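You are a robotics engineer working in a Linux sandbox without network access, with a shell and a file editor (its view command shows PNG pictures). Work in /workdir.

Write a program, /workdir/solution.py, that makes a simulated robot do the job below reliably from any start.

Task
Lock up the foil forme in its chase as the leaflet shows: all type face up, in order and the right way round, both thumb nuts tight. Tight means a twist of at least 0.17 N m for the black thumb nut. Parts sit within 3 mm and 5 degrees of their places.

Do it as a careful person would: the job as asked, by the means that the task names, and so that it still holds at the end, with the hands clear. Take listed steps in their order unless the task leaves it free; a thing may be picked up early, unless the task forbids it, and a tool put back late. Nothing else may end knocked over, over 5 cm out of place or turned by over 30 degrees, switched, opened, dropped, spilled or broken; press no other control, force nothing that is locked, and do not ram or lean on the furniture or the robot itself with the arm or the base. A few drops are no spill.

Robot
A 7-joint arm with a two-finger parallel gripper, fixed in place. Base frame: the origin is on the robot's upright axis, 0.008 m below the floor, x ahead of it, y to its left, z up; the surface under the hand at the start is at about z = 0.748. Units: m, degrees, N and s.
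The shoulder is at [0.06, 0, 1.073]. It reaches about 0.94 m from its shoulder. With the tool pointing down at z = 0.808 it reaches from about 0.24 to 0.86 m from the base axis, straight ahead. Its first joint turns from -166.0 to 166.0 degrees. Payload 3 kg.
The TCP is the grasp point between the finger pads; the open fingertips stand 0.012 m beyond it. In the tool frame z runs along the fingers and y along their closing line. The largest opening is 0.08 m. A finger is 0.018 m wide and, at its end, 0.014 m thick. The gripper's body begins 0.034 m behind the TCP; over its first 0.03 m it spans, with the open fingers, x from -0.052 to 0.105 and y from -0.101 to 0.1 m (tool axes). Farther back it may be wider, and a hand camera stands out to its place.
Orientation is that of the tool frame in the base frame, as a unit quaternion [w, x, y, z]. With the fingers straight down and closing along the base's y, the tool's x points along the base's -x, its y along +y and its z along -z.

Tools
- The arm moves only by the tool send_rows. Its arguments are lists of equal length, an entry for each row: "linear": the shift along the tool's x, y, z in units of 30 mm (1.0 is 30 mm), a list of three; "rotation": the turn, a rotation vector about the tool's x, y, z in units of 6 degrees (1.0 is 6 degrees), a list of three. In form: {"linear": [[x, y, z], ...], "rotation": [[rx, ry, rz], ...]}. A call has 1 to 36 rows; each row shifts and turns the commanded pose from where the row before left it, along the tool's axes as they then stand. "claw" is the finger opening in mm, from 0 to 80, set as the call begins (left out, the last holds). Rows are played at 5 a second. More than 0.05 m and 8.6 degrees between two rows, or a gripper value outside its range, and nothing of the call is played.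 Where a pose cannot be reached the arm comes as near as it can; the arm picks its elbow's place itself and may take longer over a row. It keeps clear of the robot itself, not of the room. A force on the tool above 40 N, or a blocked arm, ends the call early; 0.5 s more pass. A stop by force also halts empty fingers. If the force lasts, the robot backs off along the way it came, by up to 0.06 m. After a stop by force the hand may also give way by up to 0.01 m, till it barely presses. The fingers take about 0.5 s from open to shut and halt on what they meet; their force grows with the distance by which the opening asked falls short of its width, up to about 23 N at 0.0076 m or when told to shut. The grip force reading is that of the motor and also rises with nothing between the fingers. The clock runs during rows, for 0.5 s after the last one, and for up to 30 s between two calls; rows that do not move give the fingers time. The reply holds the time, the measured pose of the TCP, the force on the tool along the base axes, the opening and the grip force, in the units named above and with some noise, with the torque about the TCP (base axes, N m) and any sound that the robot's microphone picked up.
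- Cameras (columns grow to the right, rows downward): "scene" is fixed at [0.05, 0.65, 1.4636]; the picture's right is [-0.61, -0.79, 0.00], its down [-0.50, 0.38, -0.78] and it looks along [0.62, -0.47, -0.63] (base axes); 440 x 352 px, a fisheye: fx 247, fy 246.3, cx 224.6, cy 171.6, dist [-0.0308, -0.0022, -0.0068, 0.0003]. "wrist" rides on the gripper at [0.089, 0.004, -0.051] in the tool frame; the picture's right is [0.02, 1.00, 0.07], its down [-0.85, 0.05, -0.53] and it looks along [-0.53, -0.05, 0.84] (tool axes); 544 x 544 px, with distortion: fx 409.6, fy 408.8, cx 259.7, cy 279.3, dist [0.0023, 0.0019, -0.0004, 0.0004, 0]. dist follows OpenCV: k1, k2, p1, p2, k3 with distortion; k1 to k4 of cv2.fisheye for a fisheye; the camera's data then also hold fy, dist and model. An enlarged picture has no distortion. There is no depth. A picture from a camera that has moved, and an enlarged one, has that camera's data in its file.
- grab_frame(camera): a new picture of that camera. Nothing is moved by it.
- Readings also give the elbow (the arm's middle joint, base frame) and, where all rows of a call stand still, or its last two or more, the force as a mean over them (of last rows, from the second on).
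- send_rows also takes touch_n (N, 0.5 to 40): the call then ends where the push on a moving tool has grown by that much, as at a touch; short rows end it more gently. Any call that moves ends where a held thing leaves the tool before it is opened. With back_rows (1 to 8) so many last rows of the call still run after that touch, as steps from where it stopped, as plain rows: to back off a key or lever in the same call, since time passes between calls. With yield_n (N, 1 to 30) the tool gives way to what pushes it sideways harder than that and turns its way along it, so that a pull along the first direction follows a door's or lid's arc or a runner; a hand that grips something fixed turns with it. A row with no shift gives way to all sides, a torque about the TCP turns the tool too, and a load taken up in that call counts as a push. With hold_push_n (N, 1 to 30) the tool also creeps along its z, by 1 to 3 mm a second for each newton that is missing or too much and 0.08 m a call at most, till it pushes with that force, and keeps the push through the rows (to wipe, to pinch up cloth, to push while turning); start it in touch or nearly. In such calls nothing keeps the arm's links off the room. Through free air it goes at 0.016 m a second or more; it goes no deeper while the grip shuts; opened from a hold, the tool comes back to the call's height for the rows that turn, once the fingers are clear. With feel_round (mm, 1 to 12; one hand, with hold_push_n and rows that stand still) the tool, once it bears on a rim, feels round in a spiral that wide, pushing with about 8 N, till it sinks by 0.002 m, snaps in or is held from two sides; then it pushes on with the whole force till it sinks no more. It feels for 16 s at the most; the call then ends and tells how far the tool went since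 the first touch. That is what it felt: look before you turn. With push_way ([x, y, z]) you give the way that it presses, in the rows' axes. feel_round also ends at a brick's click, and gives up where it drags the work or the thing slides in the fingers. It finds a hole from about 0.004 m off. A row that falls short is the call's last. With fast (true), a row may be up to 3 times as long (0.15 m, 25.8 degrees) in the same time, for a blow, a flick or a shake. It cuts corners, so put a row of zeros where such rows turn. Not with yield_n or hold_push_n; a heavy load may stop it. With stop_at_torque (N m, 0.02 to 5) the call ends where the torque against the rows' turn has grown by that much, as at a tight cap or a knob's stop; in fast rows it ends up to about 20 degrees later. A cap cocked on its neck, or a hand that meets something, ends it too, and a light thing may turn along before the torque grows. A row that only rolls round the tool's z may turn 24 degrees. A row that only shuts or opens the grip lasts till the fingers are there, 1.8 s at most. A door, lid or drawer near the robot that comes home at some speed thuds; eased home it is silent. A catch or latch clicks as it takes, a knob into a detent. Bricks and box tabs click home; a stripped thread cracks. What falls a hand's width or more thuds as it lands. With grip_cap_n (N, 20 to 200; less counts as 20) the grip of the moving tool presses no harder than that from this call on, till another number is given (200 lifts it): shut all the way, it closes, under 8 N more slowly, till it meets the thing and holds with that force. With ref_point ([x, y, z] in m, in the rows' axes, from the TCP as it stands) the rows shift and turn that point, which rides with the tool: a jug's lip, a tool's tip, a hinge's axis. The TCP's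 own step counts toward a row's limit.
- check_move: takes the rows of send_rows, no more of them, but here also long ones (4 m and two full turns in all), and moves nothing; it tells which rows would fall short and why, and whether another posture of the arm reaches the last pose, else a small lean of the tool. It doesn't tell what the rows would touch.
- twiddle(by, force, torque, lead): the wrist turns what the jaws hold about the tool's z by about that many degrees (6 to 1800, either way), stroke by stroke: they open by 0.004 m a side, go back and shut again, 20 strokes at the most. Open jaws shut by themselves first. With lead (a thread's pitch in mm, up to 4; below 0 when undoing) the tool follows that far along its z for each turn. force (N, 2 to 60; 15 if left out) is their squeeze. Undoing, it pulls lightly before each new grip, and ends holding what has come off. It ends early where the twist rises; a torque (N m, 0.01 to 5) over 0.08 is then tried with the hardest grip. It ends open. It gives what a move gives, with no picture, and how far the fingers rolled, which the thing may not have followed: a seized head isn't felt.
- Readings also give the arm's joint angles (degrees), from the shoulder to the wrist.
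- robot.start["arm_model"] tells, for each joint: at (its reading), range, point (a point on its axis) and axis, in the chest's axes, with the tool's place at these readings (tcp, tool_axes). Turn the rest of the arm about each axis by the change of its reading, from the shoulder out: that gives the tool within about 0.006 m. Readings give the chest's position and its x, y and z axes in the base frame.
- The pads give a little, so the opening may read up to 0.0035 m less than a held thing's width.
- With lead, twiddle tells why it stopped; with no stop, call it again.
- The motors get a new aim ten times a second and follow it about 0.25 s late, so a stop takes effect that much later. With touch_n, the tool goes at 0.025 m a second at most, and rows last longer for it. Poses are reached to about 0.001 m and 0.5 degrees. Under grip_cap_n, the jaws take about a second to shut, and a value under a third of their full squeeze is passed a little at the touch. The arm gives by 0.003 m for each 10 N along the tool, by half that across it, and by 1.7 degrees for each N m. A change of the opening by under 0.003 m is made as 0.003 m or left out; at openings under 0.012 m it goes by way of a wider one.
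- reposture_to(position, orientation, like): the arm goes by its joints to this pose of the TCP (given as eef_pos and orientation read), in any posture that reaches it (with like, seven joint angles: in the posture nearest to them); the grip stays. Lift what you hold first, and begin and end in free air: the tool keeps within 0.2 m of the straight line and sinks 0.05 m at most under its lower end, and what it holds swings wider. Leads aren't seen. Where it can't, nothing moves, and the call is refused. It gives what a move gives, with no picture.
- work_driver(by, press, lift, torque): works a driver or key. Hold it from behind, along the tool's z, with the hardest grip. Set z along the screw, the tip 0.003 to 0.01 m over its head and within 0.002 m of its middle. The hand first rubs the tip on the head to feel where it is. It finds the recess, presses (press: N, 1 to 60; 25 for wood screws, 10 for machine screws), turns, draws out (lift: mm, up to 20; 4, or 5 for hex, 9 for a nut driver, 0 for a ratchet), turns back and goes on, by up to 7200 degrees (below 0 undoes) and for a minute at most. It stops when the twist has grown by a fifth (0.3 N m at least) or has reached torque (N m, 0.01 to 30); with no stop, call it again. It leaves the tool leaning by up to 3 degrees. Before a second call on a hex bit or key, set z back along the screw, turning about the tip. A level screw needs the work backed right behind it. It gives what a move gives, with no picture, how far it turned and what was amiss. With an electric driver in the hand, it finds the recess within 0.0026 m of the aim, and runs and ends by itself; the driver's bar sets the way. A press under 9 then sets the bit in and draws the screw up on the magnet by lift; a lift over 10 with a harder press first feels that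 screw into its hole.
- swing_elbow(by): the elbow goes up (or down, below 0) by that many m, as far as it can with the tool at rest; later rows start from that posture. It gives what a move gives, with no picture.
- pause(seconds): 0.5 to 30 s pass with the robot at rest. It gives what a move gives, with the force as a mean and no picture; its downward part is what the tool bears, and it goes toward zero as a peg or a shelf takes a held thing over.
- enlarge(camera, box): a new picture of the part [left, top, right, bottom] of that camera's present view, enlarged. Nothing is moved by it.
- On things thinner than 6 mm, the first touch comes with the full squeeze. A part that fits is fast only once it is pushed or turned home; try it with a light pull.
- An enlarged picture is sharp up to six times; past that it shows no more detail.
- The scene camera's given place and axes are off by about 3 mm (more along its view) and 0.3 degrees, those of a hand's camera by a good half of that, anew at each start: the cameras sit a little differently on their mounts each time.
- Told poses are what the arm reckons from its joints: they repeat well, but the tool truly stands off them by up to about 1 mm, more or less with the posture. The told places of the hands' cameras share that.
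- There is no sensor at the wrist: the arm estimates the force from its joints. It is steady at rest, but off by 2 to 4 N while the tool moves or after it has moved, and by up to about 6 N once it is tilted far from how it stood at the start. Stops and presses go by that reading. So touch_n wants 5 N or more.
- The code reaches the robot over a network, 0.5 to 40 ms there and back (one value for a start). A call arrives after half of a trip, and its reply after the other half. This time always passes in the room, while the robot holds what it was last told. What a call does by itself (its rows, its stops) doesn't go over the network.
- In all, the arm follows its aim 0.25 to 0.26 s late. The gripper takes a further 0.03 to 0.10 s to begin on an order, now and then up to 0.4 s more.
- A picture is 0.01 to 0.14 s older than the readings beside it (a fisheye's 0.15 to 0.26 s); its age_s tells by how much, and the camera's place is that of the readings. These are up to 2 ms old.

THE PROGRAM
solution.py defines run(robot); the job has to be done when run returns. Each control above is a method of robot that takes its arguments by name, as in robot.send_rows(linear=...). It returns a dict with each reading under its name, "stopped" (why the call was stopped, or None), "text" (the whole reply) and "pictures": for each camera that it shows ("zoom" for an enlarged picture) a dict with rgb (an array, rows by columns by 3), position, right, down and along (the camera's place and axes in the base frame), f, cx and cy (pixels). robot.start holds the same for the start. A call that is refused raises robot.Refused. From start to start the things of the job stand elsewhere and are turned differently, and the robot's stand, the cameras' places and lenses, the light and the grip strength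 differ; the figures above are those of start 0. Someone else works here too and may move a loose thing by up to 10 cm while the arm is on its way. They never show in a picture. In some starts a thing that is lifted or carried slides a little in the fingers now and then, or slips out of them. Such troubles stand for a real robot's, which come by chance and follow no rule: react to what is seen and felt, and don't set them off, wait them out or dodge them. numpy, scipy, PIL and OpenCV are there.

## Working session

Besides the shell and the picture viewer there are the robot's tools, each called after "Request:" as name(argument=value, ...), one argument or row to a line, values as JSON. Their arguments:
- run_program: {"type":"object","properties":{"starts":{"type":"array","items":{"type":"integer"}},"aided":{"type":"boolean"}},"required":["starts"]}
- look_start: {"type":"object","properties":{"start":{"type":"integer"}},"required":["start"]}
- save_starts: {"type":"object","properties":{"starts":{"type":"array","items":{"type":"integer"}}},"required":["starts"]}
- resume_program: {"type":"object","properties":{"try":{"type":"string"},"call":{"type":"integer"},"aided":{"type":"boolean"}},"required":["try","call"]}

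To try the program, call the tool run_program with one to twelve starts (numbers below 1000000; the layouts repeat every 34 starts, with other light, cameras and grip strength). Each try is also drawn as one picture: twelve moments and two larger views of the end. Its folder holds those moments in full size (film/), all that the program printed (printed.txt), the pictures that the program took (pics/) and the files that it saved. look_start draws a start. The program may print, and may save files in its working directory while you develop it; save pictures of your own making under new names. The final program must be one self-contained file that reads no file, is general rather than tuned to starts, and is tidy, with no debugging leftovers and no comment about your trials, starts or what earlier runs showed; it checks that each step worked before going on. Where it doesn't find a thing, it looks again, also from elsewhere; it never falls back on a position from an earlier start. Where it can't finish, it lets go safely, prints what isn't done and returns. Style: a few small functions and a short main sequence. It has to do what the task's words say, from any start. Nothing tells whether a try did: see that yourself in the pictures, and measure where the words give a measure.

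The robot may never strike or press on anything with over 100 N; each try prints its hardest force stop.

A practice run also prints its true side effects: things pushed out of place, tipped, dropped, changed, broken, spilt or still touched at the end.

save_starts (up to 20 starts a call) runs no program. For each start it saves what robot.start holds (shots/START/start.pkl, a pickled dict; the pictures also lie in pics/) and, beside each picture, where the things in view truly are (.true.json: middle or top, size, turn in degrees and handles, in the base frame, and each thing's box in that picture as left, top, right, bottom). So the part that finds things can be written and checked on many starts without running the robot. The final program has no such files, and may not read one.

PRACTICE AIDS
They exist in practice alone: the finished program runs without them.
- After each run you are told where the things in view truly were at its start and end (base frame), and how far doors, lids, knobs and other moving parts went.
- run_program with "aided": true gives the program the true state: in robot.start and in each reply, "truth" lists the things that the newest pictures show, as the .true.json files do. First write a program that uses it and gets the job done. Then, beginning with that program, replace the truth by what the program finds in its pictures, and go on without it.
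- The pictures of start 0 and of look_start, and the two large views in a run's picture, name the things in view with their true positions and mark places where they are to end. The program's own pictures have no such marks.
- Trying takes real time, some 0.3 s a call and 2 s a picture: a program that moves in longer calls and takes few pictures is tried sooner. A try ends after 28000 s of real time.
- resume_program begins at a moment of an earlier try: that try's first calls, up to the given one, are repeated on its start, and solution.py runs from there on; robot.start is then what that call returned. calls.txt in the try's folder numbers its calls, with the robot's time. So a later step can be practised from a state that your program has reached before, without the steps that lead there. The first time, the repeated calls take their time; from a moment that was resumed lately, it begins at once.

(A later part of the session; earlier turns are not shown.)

View /tmp/m.png

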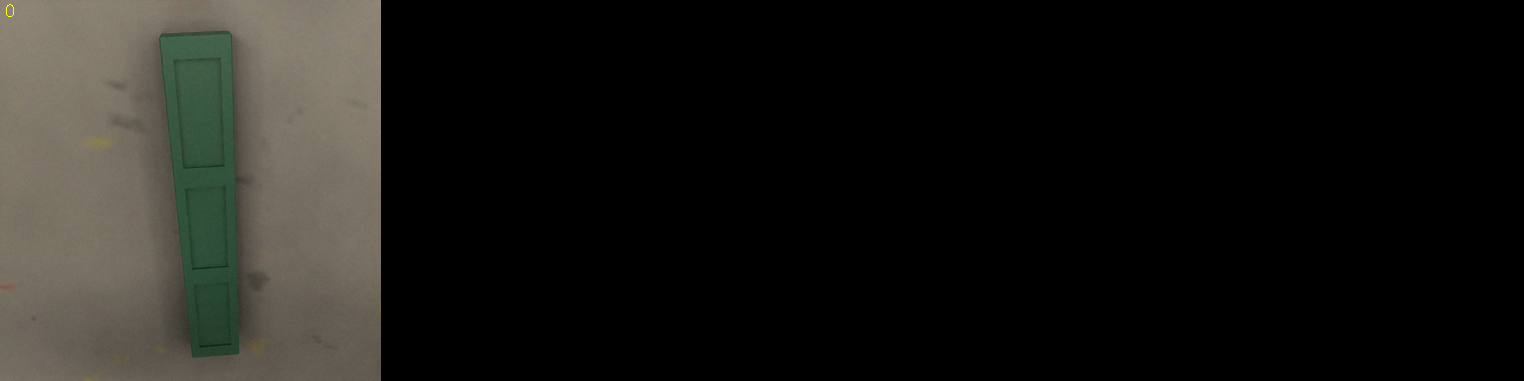

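```bash
cd /workdir && wc -l src/*.py && ls dev && ls | head -50
```

```text
   88 src/a1_head.py
  148 src/a2_things.py
  150 src/b1_view.py
  149 src/b2_find.py
   61 src/b3_room.py
  135 src/b4_fallen.py
  184 src/c_arm.py
  113 src/d_survey.py
  223 src/e_bench.py
  407 src/f_handle.py
  310 src/g_job.py
 1968 total
base.py
cal.pkl
cal.py
collect.py
collect2.py
det.pkl
det.py
det2.py
det3.pkl
dr
ed.py
geo.py
glyphs.pkl
lib.py
map.py
meas.py
meas2.py
mont.py
obs.pkl
obs.py
r.sh
rep.py
rk.py
sim.py
sim2.py
split.py
stats.py
tdev.py
tr.sh
trace.py
tw.py
tw2.py
x1.py
x2.py
x3.py
x4.py
x4.txt
x_drops.py
bak
dev
pics
runs
shots
solution.py
src
start0
v
```

```bash
cd /workdir && cat src/a1_head.py src/a2_things.py src/b1_view.py src/c_arm.py
```

```text
"""Sets the foil forme in its chase, step by step as on the leaflet, and locks it up.

Lengths are in m and angles in degrees, unless a name or comment says otherwise.
"""
import contextlib
import functools
import itertools
from dataclasses import dataclass, field, replace

import cv2
import numpy as np
from scipy import ndimage
from scipy.optimize import least_squares
from scipy.sparse import csgraph
from scipy.spatial import Delaunay, KDTree, distance
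from scipy.spatial.transform import Rotation

MM = 0.001
UP = np.array([0.0, 0.0, 1.0])


class Trouble(Exception):
    """A step did not work."""


class FellShort(Trouble):
    """The arm met nothing, but did not quite get to its aim."""


# ---------------------------------------------------------------- geometry

def unit(v):
    return v / np.linalg.norm(v, axis=-1, keepdims=True)


def wrap(angle, period=360.0):
    return (angle + period / 2) % period - period / 2


def turn(axis, angle):
    return Rotation.from_euler(axis, angle, degrees=True).as_matrix()


def heading(v):
    return np.degrees(np.arctan2(v[1], v[0]))


def level(angle):
    """The level unit vector with this heading."""
    return np.array([np.cos(np.radians(angle)), np.sin(np.radians(angle)), 0.0])


def tool_down(yaw, tilt=0.0):
    """Fingers down and camera looking toward yaw; tilt swings the fingertips that way."""
    return turn("z", yaw) @ turn("y", 180.0 - tilt)


@dataclass(eq=False)
class Pose:
    """A frame; a @ b is b, given in a's frame, seen from outside."""
    pos: np.ndarray
    rot: np.ndarray

    def __matmul__(self, inner):
        return replace(inner, pos=self.world(inner.pos), rot=self.rot @ inner.rot)

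    @property
    def inverse(self):
        return Pose(-self.pos @ self.rot, self.rot.T)

    @property
    def yaw(self):
        return heading(self.rot[:, 0])

    def world(self, points):
        return self.pos + np.asarray(points) @ self.rot.T

    def local(self, points):
        return (points - self.pos) @ self.rot

    def shifted(self, shift):
        return replace(self, pos=self.pos + shift)

    def slid(self, x, y, yaw=0.0, z=0.0):
        """The same, shifted (mm) along its own axes and turned."""
        return replace(self, pos=self.world(np.array([x, y, z]) * MM), rot=self.rot @ turn("z", yaw))


# ---------------------------------------------------------------- the things

# Length, width and height in mm. Faces of type and rules stand RELIEF above that.
SIZES = {"chase": (228, 204, 17), "red": (144, 18, 12), "green": (144, 24, 12), "reglet": (144, 12, 12),
         "rule": (144, 12, 21.3), "quoin": (59.5, 29.5, 12), "nut": (24, 24, 10),
         "peace": (36, 36, 21.3), "level": (36, 36, 21.3), "enter": (36, 36, 21.3), "exit": (36, 36, 21.3),
         "flower": (28, 30, 21.3), "seven": (22, 30, 21.3), "two": (22, 30, 21.3), "nought": (22, 30, 21.3),
         "finger": (24, 30, 60), "palm": (44, 210, 64)}
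RELIEF = 2 * MM
INSIDE = np.array([200.0, 176.0]) * MM
FLOOR = 8 * MM
STUDS = np.array([[-27.2, -72.6, 26.0], [84.6, 15.7, 26.0]]) * MM
BORES = {"quoin": 8 * MM, "nut": 6.5 * MM}
TYPE = ("peace", "level", "enter", "exit", "flower", "seven", "two", "nought")
# The turn after which a thing looks the same again.
SYMMETRY = {kind: 360 if kind in TYPE else 180 for kind in SIZES} | {"flower": 180, "nought": 180, "nut": 30}
LIES = Rotation.create_group("O").as_matrix().round()
# The bars' hue, how far it may be off, and their least saturation.
HUES = {"red": (-2, 14, 0.7), "green": (148, 25, 0.3), "reglet": (22, 18, 0.35), "rule": (42, 25, 0.3)}

# Outlines of the raised faces as they lie in the forme: x,y in 0.1 mm, the raised side to the left.
FACE_OUTLINES = {
    "peace": "-36,-9 29,-8 46,-28 46,-33 40,-38 -8,-52 -31,-26 / -140,113 -140,40 -105,39 -101,44 -97,79 -6,79 -4,77 "
             "-8,72 -8,63 7,34 3,28 -149,26 -150,-4 -147,-7 -86,-9 -71,-38 -49,-66 -54,-72 -142,-113 -143,-123 "
             "-140,-129 -122,-146 -112,-147 -83,-129 -16,-99 50,-131 114,-149 124,-149 144,-123 143,-116 62,-95 "
             "41,-86 37,-79 103,-55 107,-51 107,-43 88,-21 84,-10 144,-6 148,1 148,26 57,29 35,69 34,77 97,79 100,76 "
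             "103,40 110,37 134,37 141,44 141,108 137,114 30,115 27,122 35,135 34,142 16,149 -2,151 -26,115",
    "level": "69,110 75,104 55,62 45,32 45,20 62,10 22,8 20,105 24,109 / -24,110 -19,105 -19,10 -53,8 -51,12 -41,16 "
             "-40,25 -63,72 -74,105 -70,109 / -124,150 -132,144 -132,112 -113,109 -104,104 -112,99 -113,88 -75,9 "
             "-143,8 -150,2 -150,-30 -26,-32 -21,-35 -17,-148 15,-149 19,-146 20,-37 23,-33 146,-32 149,-29 149,1 "
             "143,8 79,9 91,48 110,90 108,98 97,105 131,111 132,144 125,150",
    "enter": "55,149 47,149 33,138 -2,101 -27,63 -68,-21 -89,-55 -120,-90 -150,-112 -133,-148 -121,-146 -99,-130 "
             "-67,-97 -40,-54 -6,12 28,-59 51,-91 80,-121 120,-149 130,-147 149,-129 149,-117 103,-85 71,-49 57,-27 "
             "34,24 23,66 42,91 70,116 68,132",
    "exit": "131,119 94,121 88,115 86,38 26,38 23,43 22,146 15,150 -15,150 -24,141 -24,40 -87,38 -90,43 -91,118 "
            "-102,122 -132,121 -137,114 -135,4 -128,0 -25,-1 -23,-86 -25,-95 -101,-94 -105,-89 -106,-7 -144,-5 "
            "-150,-11 -149,-146 -146,-149 -106,-149 -105,-137 -101,-132 147,-131 150,-122 150,-15 146,-6 112,-5 "
            "103,-11 101,-95 27,-95 23,-89 23,-5 27,0 129,0 133,4",
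    "flower": "14,-26 1,-29 -20,-26 -34,-36 -41,-49 -40,-82 -35,-91 -19,-103 -4,-106 13,-103 34,-86 40,-74 41,-60 "
              "34,-43 / -8,15 -15,8 -15,-7 -9,-13 1,-14 12,-5 14,3 3,15 / -80,41 -91,36 -106,16 -106,-14 -100,-26 "
              "-84,-38 -57,-40 -44,-34 -29,-17 -28,17 -41,33 -55,41 / 61,43 39,36 26,20 29,4 26,-19 42,-36 68,-41 "
              "84,-35 99,-21 105,-9 106,4 99,22 89,33 76,41 / -18,105 -27,100 -40,83 -41,51 -35,39 -19,27 -10,30 "
              "13,27 21,31 35,46 41,63 39,78 34,88 13,105 -3,108",
    "seven": "-79,120 -82,116 -82,92 -53,52 -29,-1 -18,-53 -14,-116 -11,-119 27,-118 30,-90 26,-52 16,-8 -3,41 "
             "-26,80 73,82 77,85 77,118 66,121",
    "two": "-25,115 -41,106 -62,81 -68,63 -68,35 -64,18 -38,-29 4,-76 2,-81 -7,-82 -73,-81 -80,-90 -80,-111 "
           "-72,-120 77,-119 79,-90 30,-46 -2,-9 -22,26 -26,52 -20,68 -10,78 4,84 28,80 54,59 61,59 79,74 80,86 "
           "61,104 39,115 20,120 -7,120",
    "nought": "-10,84 5,84 18,75 32,49 36,28 36,-27 33,-43 18,-74 5,-83 -13,-81 -23,-73 -35,-42 -38,-17 -38,15 -33,52 "
              "-25,72 / -16,119 -34,114 -50,104 -68,77 -79,34 -81,-16 -71,-69 -56,-96 -43,-108 -25,-116 11,-119 "
              "31,-113 50,-98 68,-70 79,-25 79,29 67,74 48,101 32,114 12,120",
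    "rule": "698,15 698,35 -698,35 -698,15 / 698,-35 698,-15 -698,-15 -698,-35",
}
FACES = {kind: [np.array([pair.split(",") for pair in loop.split()], float) * 0.1 * MM for loop in text.split("/")]
         for kind, text in FACE_OUTLINES.items()}
POCKETS = {kind: [np.array([(x - 19, -y), (x - 19, y), (x + 19, y), (x + 19, -y)]) * MM for x in (-46, 0, 46)]
           for kind, y in (("red", 5), ("green", 8))}


@dataclass(eq=False)
class Thing(Pose):
    """A block; pos is the middle of its underside. If it has fallen over, lie turns its own axes into these."""
    kind: str
    score: float = 0.0
    lie: np.ndarray = field(default_factory=lambda: np.eye(3))

    @property
    def size(self):
        return np.abs(self.lie) @ SIZES[self.kind] * MM

    @property
    def face_up(self):
        return self.lie[2, 2] > 0.5

    @property
    def lean(self):
        return np.degrees(np.arccos(min(self.rot[2, 2], 1.0)))

    @property
    def guessed(self):
        """The same, marked as not yet seen there."""
        return replace(self, score=0.0)

    @property
    def height(self):
        return self.size[2] + RELIEF * (self.kind in FACES and self.face_up)

    @property
    def top(self):
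        return self.world(self.size * UP)

    @property
    def middle(self):
        return self.world(self.size * UP / 2)

    def lying(self, lie):
        """The same block, with another of its sides counted as the underside."""
        other = replace(self, rot=self.rot @ self.lie @ lie.T, lie=lie)
        return other.shifted(self.middle - other.middle)

    def on_lowest_side(self):
        return self.lying(max(LIES, key=lambda lie: (self.rot @ self.lie)[2] @ lie[2] + 1e-6 * lie[0, 0]))

    def fallen_flat(self):
        """The block after it has dropped flat about its lowest corner."""
        leaning = self.on_lowest_side()
        flat = replace(leaning, rot=Rotation.align_vectors([UP], [leaning.rot[:, 2]])[0].as_matrix() @ leaning.rot)
        lowest = leaning.corners()[:, 2].argmin()
        return flat.shifted(leaning.corners()[lowest] - flat.corners()[lowest])

    def resting_on(self, point):
        """The block with its middle over a point and its lowest corner at that height."""
        return self.shifted(point - np.r_[self.middle[:2], self.corners()[:, 2].min()])

    def corners(self, margin=0.0):
        signs = np.array(list(itertools.product((-0.5, 0.5), (-0.5, 0.5), (0, 1))))
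        return self.world(signs * (self.size + [2 * margin, 2 * margin, 0]))

    def skin(self):
        """Points all over the top, and below it on a tall thing; of the chase, on its frame and studs."""
        x, y = (np.linspace(-side / 2, side / 2, int(side / 0.004) + 2) for side in self.size[:2])
        points = np.stack(np.meshgrid(x, y, np.arange(self.height, 0.0, -0.025 if self.height < 0.05 else -0.006)), -1).reshape(-1, 3)
        if self.kind == "chase":
            frame = points[np.any(np.abs(points[:, :2]) > INSIDE / 2, axis=1)]
            points = np.vstack([frame, np.clip(frame, [*-INSIDE / 2, 0], [*INSIDE / 2, 1])] +
                               [STUDS + 3 * MM * level(angle) for angle in range(0, 360, 45)])
        return self.world(points)

    def distance(self, points):
        """How far points lie outside the outline, seen from above."""
        return (np.abs(self.local(points)[..., :2]) - self.size[:2] / 2).max(-1)

    def top_at(self, points):
        """The height of the top at points that lie well within its outline; elsewhere zero."""
        top = np.full(points.shape[:-1], self.corners()[1::2, 2].min())
        if self.kind == "chase":
            top[np.all(np.abs(self.local(points)[..., :2]) < INSIDE / 2 + 0.002, -1)] = self.pos[2] + FLOOR
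        return top * (self.distance(points) < -0.002)

    def hides(self, points, eye):
        """Which points lie behind this block, seen from eye."""
        start = self.local(eye)
        way = self.local(points) - start + 1e-12
        near, far = (self.size * [-0.5, -0.5, 0] - start) / way, (self.size * [0.5, 0.5, 1] - start) / way
        enter, leave = np.minimum(near, far).max(-1), np.maximum(near, far).min(-1)
        return (enter < leave) & (enter < 1.003) & (leave > 0)


# ---------------------------------------------------------------- pictures

class View:
    """A picture with its camera; error is the mount's turn (rad) and shift in the camera's axes."""

    def __init__(self, picture, error, fingers=()):
        self.picture, self.fingers = picture, list(fingers)
        self.rgb = picture["rgb"].astype(np.float32)
        self.focus = np.array([picture["f"], picture.get("fy", picture["f"])])
        self.centre = np.array([picture["cx"], picture["cy"]])
        self.dist = np.array(picture.get("dist", np.zeros(5)), float)
        self.told = Rotation.from_matrix(np.c_[picture["right"], picture["down"], picture["along"]])
        self.correct(error)

    def correct(self, error):
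        self.eye = np.array(self.picture["position"]) + self.told.apply(error[3:])
        self.axes = (self.told * Rotation.from_rotvec(error[:3])).as_matrix()

    def project(self, points):
        local = (points - self.eye) @ self.axes
        depth = np.maximum(local[..., 2], 0.01)
        x, y = np.clip(local[..., 0] / depth, -1.2, 1.2), np.clip(local[..., 1] / depth, -1.2, 1.2)
        k1, k2, p1, p2, k3 = self.dist
        r = x * x + y * y
        gain = 1 + r * (k1 + r * (k2 + r * k3))
        bent = (x * gain + 2 * p1 * x * y + p2 * (r + 2 * x * x), y * gain + 2 * p2 * x * y + p1 * (r + 2 * y * y))
        return np.stack(bent, -1) * self.focus + self.centre

    def cells(self, points):
        """The rows and columns of the pixels nearest to the points."""
        pixels = np.clip(self.project(points) + 0.5, 0, len(self.rgb) - 1).astype(int)
        return pixels[..., 1], pixels[..., 0]

    def rays(self, pixels):
        flat = cv2.undistortPoints(((pixels - self.centre) / self.focus)[None], np.eye(3), self.dist).reshape(-1, 2)
        return unit(np.c_[flat, np.ones(len(flat))] @ self.axes.T)

    def sees(self, points, others=()):
        pixels = self.project(points)
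        seen = np.all((pixels > 3) & (pixels < len(self.rgb) - 4), -1)
        for other in self.fingers + list(others):
            seen &= ~other.hides(points, self.eye)
        return seen

    def sample(self, pixels):
        pixels = pixels.astype(np.float32)
        colours = cv2.remap(self.rgb, pixels[..., 0], pixels[..., 1], cv2.INTER_CUBIC, borderMode=cv2.BORDER_REPLICATE)
        return np.maximum(colours, 0.0)

    def pixel_size(self, point):
        return (point - self.eye) @ self.axes[:, 2] / self.focus[0]


def outline(thing, eye):
    """Points on the edges of a thing that show from eye, the edges' directions, and which are of its face."""
    half, height, eye = thing.size[:2] / 2, thing.size[2], thing.local(eye)
    own = thing.inverse @ thing.lying(np.eye(3))
    foot = (3.0 if thing.kind == "quoin" else 0.6) * MM
    points, along = [], []

    def line(a, b, fewest=8):
        count = int(np.clip(np.linalg.norm(b - a) / (3 * MM), fewest, 40))
        points.append(a + np.linspace(0, 1, count + 2)[1:-1, None] * (b - a))
        along.append(np.tile(unit(b - a), (count, 1)))

    def arc(radius, z, angles):
        points.append([radius * level(angle) + z * UP for angle in angles])
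        along.append([level(angle + 90) for angle in angles])

    if thing.kind in BORES:
        arc(BORES[thing.kind] / 2, height, np.arange(0, 360, 12))
    if thing.kind == "nut":
        angles = np.arange(0, 360, 3.7)
        facing = np.array([level(angle) @ eye > half[0] for angle in angles])
        arc(half[0], height, angles[~facing])
        if facing.any():
            arc(half[0], foot, angles[facing])
    else:
        for axis, sign in itertools.product((0, 1), (-1, 1)):
            out, side = sign * np.eye(3)[axis], np.eye(3)[1 - axis]
            facing = eye @ out > half[axis]
            rims = [(half, foot if facing else height)]
            if thing.kind == "chase":
                rims.append((INSIDE / 2, height if eye @ out > INSIDE[axis] / 2 else FLOOR))
            elif facing:
                rims.append((half, height))
                for end in (-side, side):
                    if eye @ end < half[1 - axis]:
                        corner = out * half[axis] + end * half[1 - axis]
                        line(corner + foot * UP, corner + height * UP)
            for reach, z in rims:
                middle = out * reach[axis] + z * UP
                line(middle - side * reach[1 - axis], middle + side * reach[1 - axis])
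    plain = sum(map(len, points))
    relief = FACES | POCKETS if np.linalg.norm(eye) < 0.26 else FACES
    for loop in relief.get(thing.kind, []) if unit(eye - own.top) @ own.rot[:, 2] > 0.3 else []:
        loop = own.world(np.c_[loop, np.full(len(loop), own.height)])
        for a, b in zip(loop, np.roll(loop, -1, 0)):
            line(a, b, 1 if thing.kind in TYPE else 4)
    points = np.vstack(points)
    return points, np.vstack(along), np.arange(len(points)) >= plain


def edge_profiles(view, thing, span, others=()):
    """The colour gradient across each visible edge point of a thing, up to span to either side."""
    points, along, raised = outline(thing, view.eye)
    seen = view.sees(thing.world(points), others)
    if seen.sum() < 12:
        raise Trouble(f"the {thing.kind} is out of sight")
    points, along, raised = points[seen], along[seen], raised[seen]
    pixels = view.project(thing.world(points))
    tangents = unit(view.project(thing.world(points + along * 0.1 * MM)) - pixels)
    normals = tangents[:, ::-1] * [-1, 1]
    offsets = np.arange(-(reach := int(max(span / view.pixel_size(thing.pos), 2)) + 2), reach + 0.1, 0.5)
    across = pixels[:, None] + offsets[:, None] * normals[:, None]
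    colours = np.mean([view.sample(across + shift * tangents[:, None]) for shift in (-3, -1.5, 0, 1.5, 3)], 0)
    slope = 2 * ndimage.gaussian_filter1d(colours, 1.6, axis=1, order=1, mode="nearest")
    slope[raised] = np.minimum(slope[raised], 0.0)
    slope += slope - slope.mean(-1, keepdims=True)
    light = ndimage.gaussian_filter1d(colours.mean(-1), 8, axis=1, mode="nearest")
    return points, pixels, normals, offsets, np.linalg.norm(slope, axis=-1), light + 20


def edge_marks(view, thing, span, others=()):
    """Pairs model points with the nearest strong edges; gives a function for their weighted misses."""
    points, pixels, normals, offsets, slope, light = edge_profiles(view, thing, span, others)
    peaks = (slope[:, 1:-1] >= slope[:, :-2]) & (slope[:, 1:-1] > slope[:, 2:])
    merit = (slope / light * np.exp(-(offsets / offsets[-1]) ** 2))[:, 1:-1] * peaks
    rows, best = np.arange(len(points)), merit.argmax(1) + 1
    before, at, after = (slope[rows, best + k] for k in (-1, 0, 1))
    shift = offsets[best] + np.clip(0.25 * (after - before) / (2 * at - before - after + 1e-6), -0.5, 0.5)
    found = pixels + shift[:, None] * normals
    weight = np.clip(merit.max(1) / 0.08, 0, 1)
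    return lambda moved: ((view.project(moved.world(points)) - found) * normals).sum(1), weight


def fit(views, thing, spans=(2.5, 1.2, 0.6), others=(), moved=Thing.slid, unknowns=3):
    """Moves a thing onto the edges in the pictures; its score is the share of its edges that were met."""
    for span in spans:
        marks = [edge_marks(view, thing, span * MM, others) for view in views]
        grain = max(0.2 * span * MM / views[0].pixel_size(thing.pos), 0.4)

        def misses(change):
            return np.concatenate([miss(moved(thing, *change)) * weight for miss, weight in marks] + [0.05 * change])

        thing = moved(thing, *least_squares(misses, np.zeros(unknowns), loss="cauchy", f_scale=grain).x)
    thing.score = np.mean(np.concatenate([(np.abs(miss(thing)) < 3 * grain) * weight for miss, weight in marks]))
    return thing


# ---------------------------------------------------------------- the arm

FINGERTIP = 0.012
SHUT, WIDEST = 0.007, 0.08
UPPER_ARM, FOREARM = 0.327, 0.393
# Boxes in the tool frame (low and high corner, mm). A finger's y counts from its pad; the rest has a margin.
FINGER_BOXES = np.array([[(-9, 0, -6), (9, 14, 12)], [(-10, 0, -15), (10, 19, -6)], [(-11, 0, -36), (11, 27, -15)]])
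HAND_BOXES = np.array([[(-26, -106, -150), (26, 106, -32)], [(-57, -26, -95), (0, 26, -41)],
                       [(0, -32, -105), (117, 32, -44)], [(-80, -80, -300), (80, 80, -105)]])


def finger_blocks(pose, gap):
    """The parts of the hand that get into its camera's way."""
    return [Thing(pose.world([0.0, side * (gap / 2 + 0.014), -0.046]), pose.rot, "finger") for side in (-1, 1)] + [
        Thing(pose.world([0.0, 0.0, -0.1]), pose.rot, "palm")]


def hand_boxes(gap):
    return np.vstack([FINGER_BOXES * MM + [0.0, gap / 2, 0.0], HAND_BOXES * MM])


def hand_clearance(points, pose, gap):
    """How far the hand stays from the nearest of the points."""
    local = pose.local(points)
    local[:, 1] = np.abs(local[:, 1])
    local = local[(local[:, 1] < 0.13) & (np.abs(local[:, 0]) < 0.14) & (local[:, 2] < 0.03), None]
    boxes = hand_boxes(gap)
    return np.maximum(boxes[:, 0] - local, local - boxes[:, 1]).max(-1).min(initial=0.02)


def hand_bottom(pose, gap):
    """The height of the hand's lowest corner."""
    slope = np.array([pose.rot[2, 0], -abs(pose.rot[2, 1]), pose.rot[2, 2]])
    return pose.pos[2] + (hand_boxes(gap) * slope).min(1).sum(1).min()


class Arm:
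    """Straight moves, reach and pictures from the hand camera."""

    def __init__(self, robot):
        self.robot = robot
        self.state = robot.pause(seconds=0.5)
        self.shoulder = np.array(self.state["chest position"]) + [0.06, 0.0, 0.0]
        self.camera_error = np.zeros(6)
        self.lens = robot.grab_frame(camera="wrist")["pictures"]["wrist"]
        view = View(self.lens, self.camera_error)
        self.mount = self.pose.inverse @ Pose(view.eye, view.axes)

    @property
    def pose(self):
        turned = Rotation.from_quat(np.roll(self.state["orientation"], -1))
        return Pose(np.array(self.state["eef_pos"]), turned.as_matrix())

    @property
    def gap(self):
        return self.state["gripper_width"]

    def bearing(self, point):
        return heading(point - self.shoulder)

    def wrist(self, pose):
        """What a tool pose needs: the last joint's angle, the wrist's distance from the shoulder, and its bend."""
        back = heading(pose.local(self.shoulder))
        joint = pose.world(0.088 * level(back) - 0.207 * UP) - self.shoulder
        stretch = np.linalg.norm(joint)
        fold = np.arccos(min((FOREARM ** 2 + stretch ** 2 - UPPER_ARM ** 2) / (2 * FOREARM * stretch), 1.0))
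        bend = np.arctan2(-pose.rot[2, 2], pose.rot[:, 2] @ level(heading(joint))) + np.arcsin(joint[2] / stretch) - fold
        return wrap(45.0 - back) - 45.0, stretch, np.degrees(bend)

    def reaches(self, pose, least_bend=7.0):
        roll, stretch, bend = self.wrist(pose)
        sideways = abs(pose.rot[:, 2] @ level(self.bearing(pose.pos) + 90.0))
        return abs(roll + 45.0) < 156.0 - 50.0 * sideways and stretch < 0.716 and bend > least_bend

    def upright(self, pose):
        """The pose with the fingers swung straight down, at the same height and well within reach."""
        far = np.linalg.norm((pose.pos - self.shoulder)[:2]) - 0.75
        return Pose(pose.pos - max(far, 0.0) * level(self.bearing(pose.pos)), tool_down(pose.yaw + 180.0))

    def play(self, poses, **options):
        """Plays the poses as rows. True if they were stopped on the way."""
        steps = [a.inverse @ b for a, b in zip([self.pose] + poses, poses)]
        linear = [(step.pos / 0.03).tolist() for step in steps]
        rotation = [(Rotation.from_matrix(step.rot).as_rotvec(degrees=True) / 6).tolist() for step in steps]
        for k in range(0, len(poses), 36):
            self.state = self.robot.send_rows(linear=linear[k:k + 36], rotation=rotation[k:k + 36], **options)
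            if self.state["stopped"]:
                return True
        return False

    def line(self, start, goal, step):
        """Poses along the straight way, with the hand turning the way that its last joint allows."""
        over = turn("y", 180.0)
        first, final = (Rotation.from_matrix(pose.rot @ over).as_euler("ZYX", degrees=True) for pose in (start, goal))
        change = final - first
        change[0] -= 360.0 * round((change[0] + self.wrist(goal)[0] - self.wrist(start)[0]) / 360.0)
        length, angle = np.linalg.norm(goal.pos - start.pos), np.hypot(change[0], np.abs(change[1:]).sum())
        # The arm lands best from a short last row, but skips rows of about a millimetre.
        last = 1.0 / max(length / 0.0026, angle / 1.5, 1.0)
        rows = int(np.ceil(max(length / step, angle / 8.0) * (1.0 - last)))
        shares = list(np.linspace(0.0, 1.0 - last, rows + 1)[1:]) + [1.0]
        return [Pose(start.pos + (goal.pos - start.pos) * s, turn("ZYX", first + change * s) @ over) for s in shares]

    def move(self, *goals, step=0.03, **options):
        """Goes straight from pose to pose and settles at the last. True if it was stopped on the way."""
        poses = [pose for start, goal in zip((self.pose,) + goals, goals) for pose in self.line(start, goal, step)]
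        return self.play(poses + [goals[-1]] * 2, **options)

    def go(self, *goals, **options):
        """A move that has to arrive."""
        if self.move(*goals, **options):
            raise Trouble(f"the arm was stopped on its way: {self.state['stopped']}")
        miss = goals[-1].inverse @ self.pose
        if np.linalg.norm(miss.pos) > 0.006 or Rotation.from_matrix(miss.rot).magnitude() > np.radians(3):
            raise FellShort("the arm fell short of its aim")

    def touch(self, pose, way, before=0.004, beyond=0.003):
        """Comes up to a pose along a way, slowly at the end, and goes on till it touches. True if it did."""
        if self.move(pose.shifted(-before * way), step=0.005, touch_n=9):
            return True
        creep = [pose.shifted(depth * way) for depth in np.arange(1.1 * MM - before, beyond + MM, 1.1 * MM)]
        return self.play(creep + creep[-1:] * 2, touch_n=6)

    def rise(self, height):
        """Goes straight up, slowly till the hand is clear of what it touches."""
        start = self.pose
        self.move(start.shifted(0.008 * UP), step=0.003)
        self.move(start.shifted(height * UP))

    def stand_clear(self):
        self.rise(max(self.shoulder[2] - 0.07 - self.pose.pos[2], 0.01))
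        if self.gap < SHUT:
            self.claw(WIDEST)

    def roll_to(self, pose):
        """Rolls the hand on the spot into a pose's turn."""
        self.move(self.pose.slid(0, 0, (self.pose.inverse @ pose).yaw))

    def swing(self, pose):
        """Goes through free air to a pose, with the elbow up. False if it can't get there."""
        like = [self.bearing(pose.pos), 15.0, 0.0, 110.0, 0.0, 60.0, self.wrist(pose)[0]]
        try:
            self.robot.reposture_to(position=pose.pos.tolist(), like=[float(angle) for angle in like],
                                    orientation=np.roll(Rotation.from_matrix(pose.rot).as_quat(), 1).tolist())
        except self.robot.Refused:
            return False
        self.state = self.robot.pause(seconds=0.5)
        return True

    def lift_elbow(self, height):
        """Brings the elbow back up; if it has gone far round, by a swing at a safe height."""
        drift = abs(self.state["joint angles"][2])
        if drift > 80.0:
            self.move(self.pose.shifted(max(height - self.pose.pos[2], 0.0) * UP))
            self.swing(self.pose.shifted(0.04 * level(self.bearing(self.pose.pos))))
        elif drift > 45.0:
            self.state = self.robot.swing_elbow(by=0.2)

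    def claw(self, gap):
        self.play([self.pose] * 4, claw=float(np.clip(gap / MM, 0.0, 80.0)))

    def camera_pose(self, eye, yaw, pitch):
        """The tool pose that puts the camera at eye, looking pitch from straight down toward yaw."""
        own_pitch = np.degrees(np.arctan2(-self.mount.rot[0, 2], self.mount.rot[2, 2]))
        rot = tool_down(yaw, pitch - own_pitch)
        return Pose(eye - rot @ self.mount.pos, rot)

    def viewpoint(self, target, rot, distance):
        """The tool pose with that turn from which the camera sees target clear of the fingers."""
        return Pose(target - rot @ self.mount.world(distance * np.array([0.0, -0.2, 1.0])), rot)

    def look(self, points=None):
        """A picture from the hand; with points, an enlarged one of the region around them."""
        fingers = finger_blocks(self.pose, self.gap)
        if points is None:
            return View(self.robot.grab_frame(camera="wrist")["pictures"]["wrist"], self.camera_error, fingers)
        camera = self.pose @ self.mount
        now = dict(self.lens, position=camera.pos, **dict(zip(("right", "down", "along"), camera.rot.T)))
        size = len(self.lens["rgb"])
        pixels = np.clip(View(now, self.camera_error).project(points), 0, size)
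        half = np.clip(np.ptp(pixels, axis=0).max() / 2, size / 12, size / 2)
        middle = np.clip((pixels.min(0) + pixels.max(0)) / 2, half, size - half)
        box = [int(round(edge)) for edge in (*(middle - half), *(middle + half))]
        return View(self.robot.enlarge(camera="wrist", box=box)["pictures"]["zoom"], self.camera_error, fingers)
```

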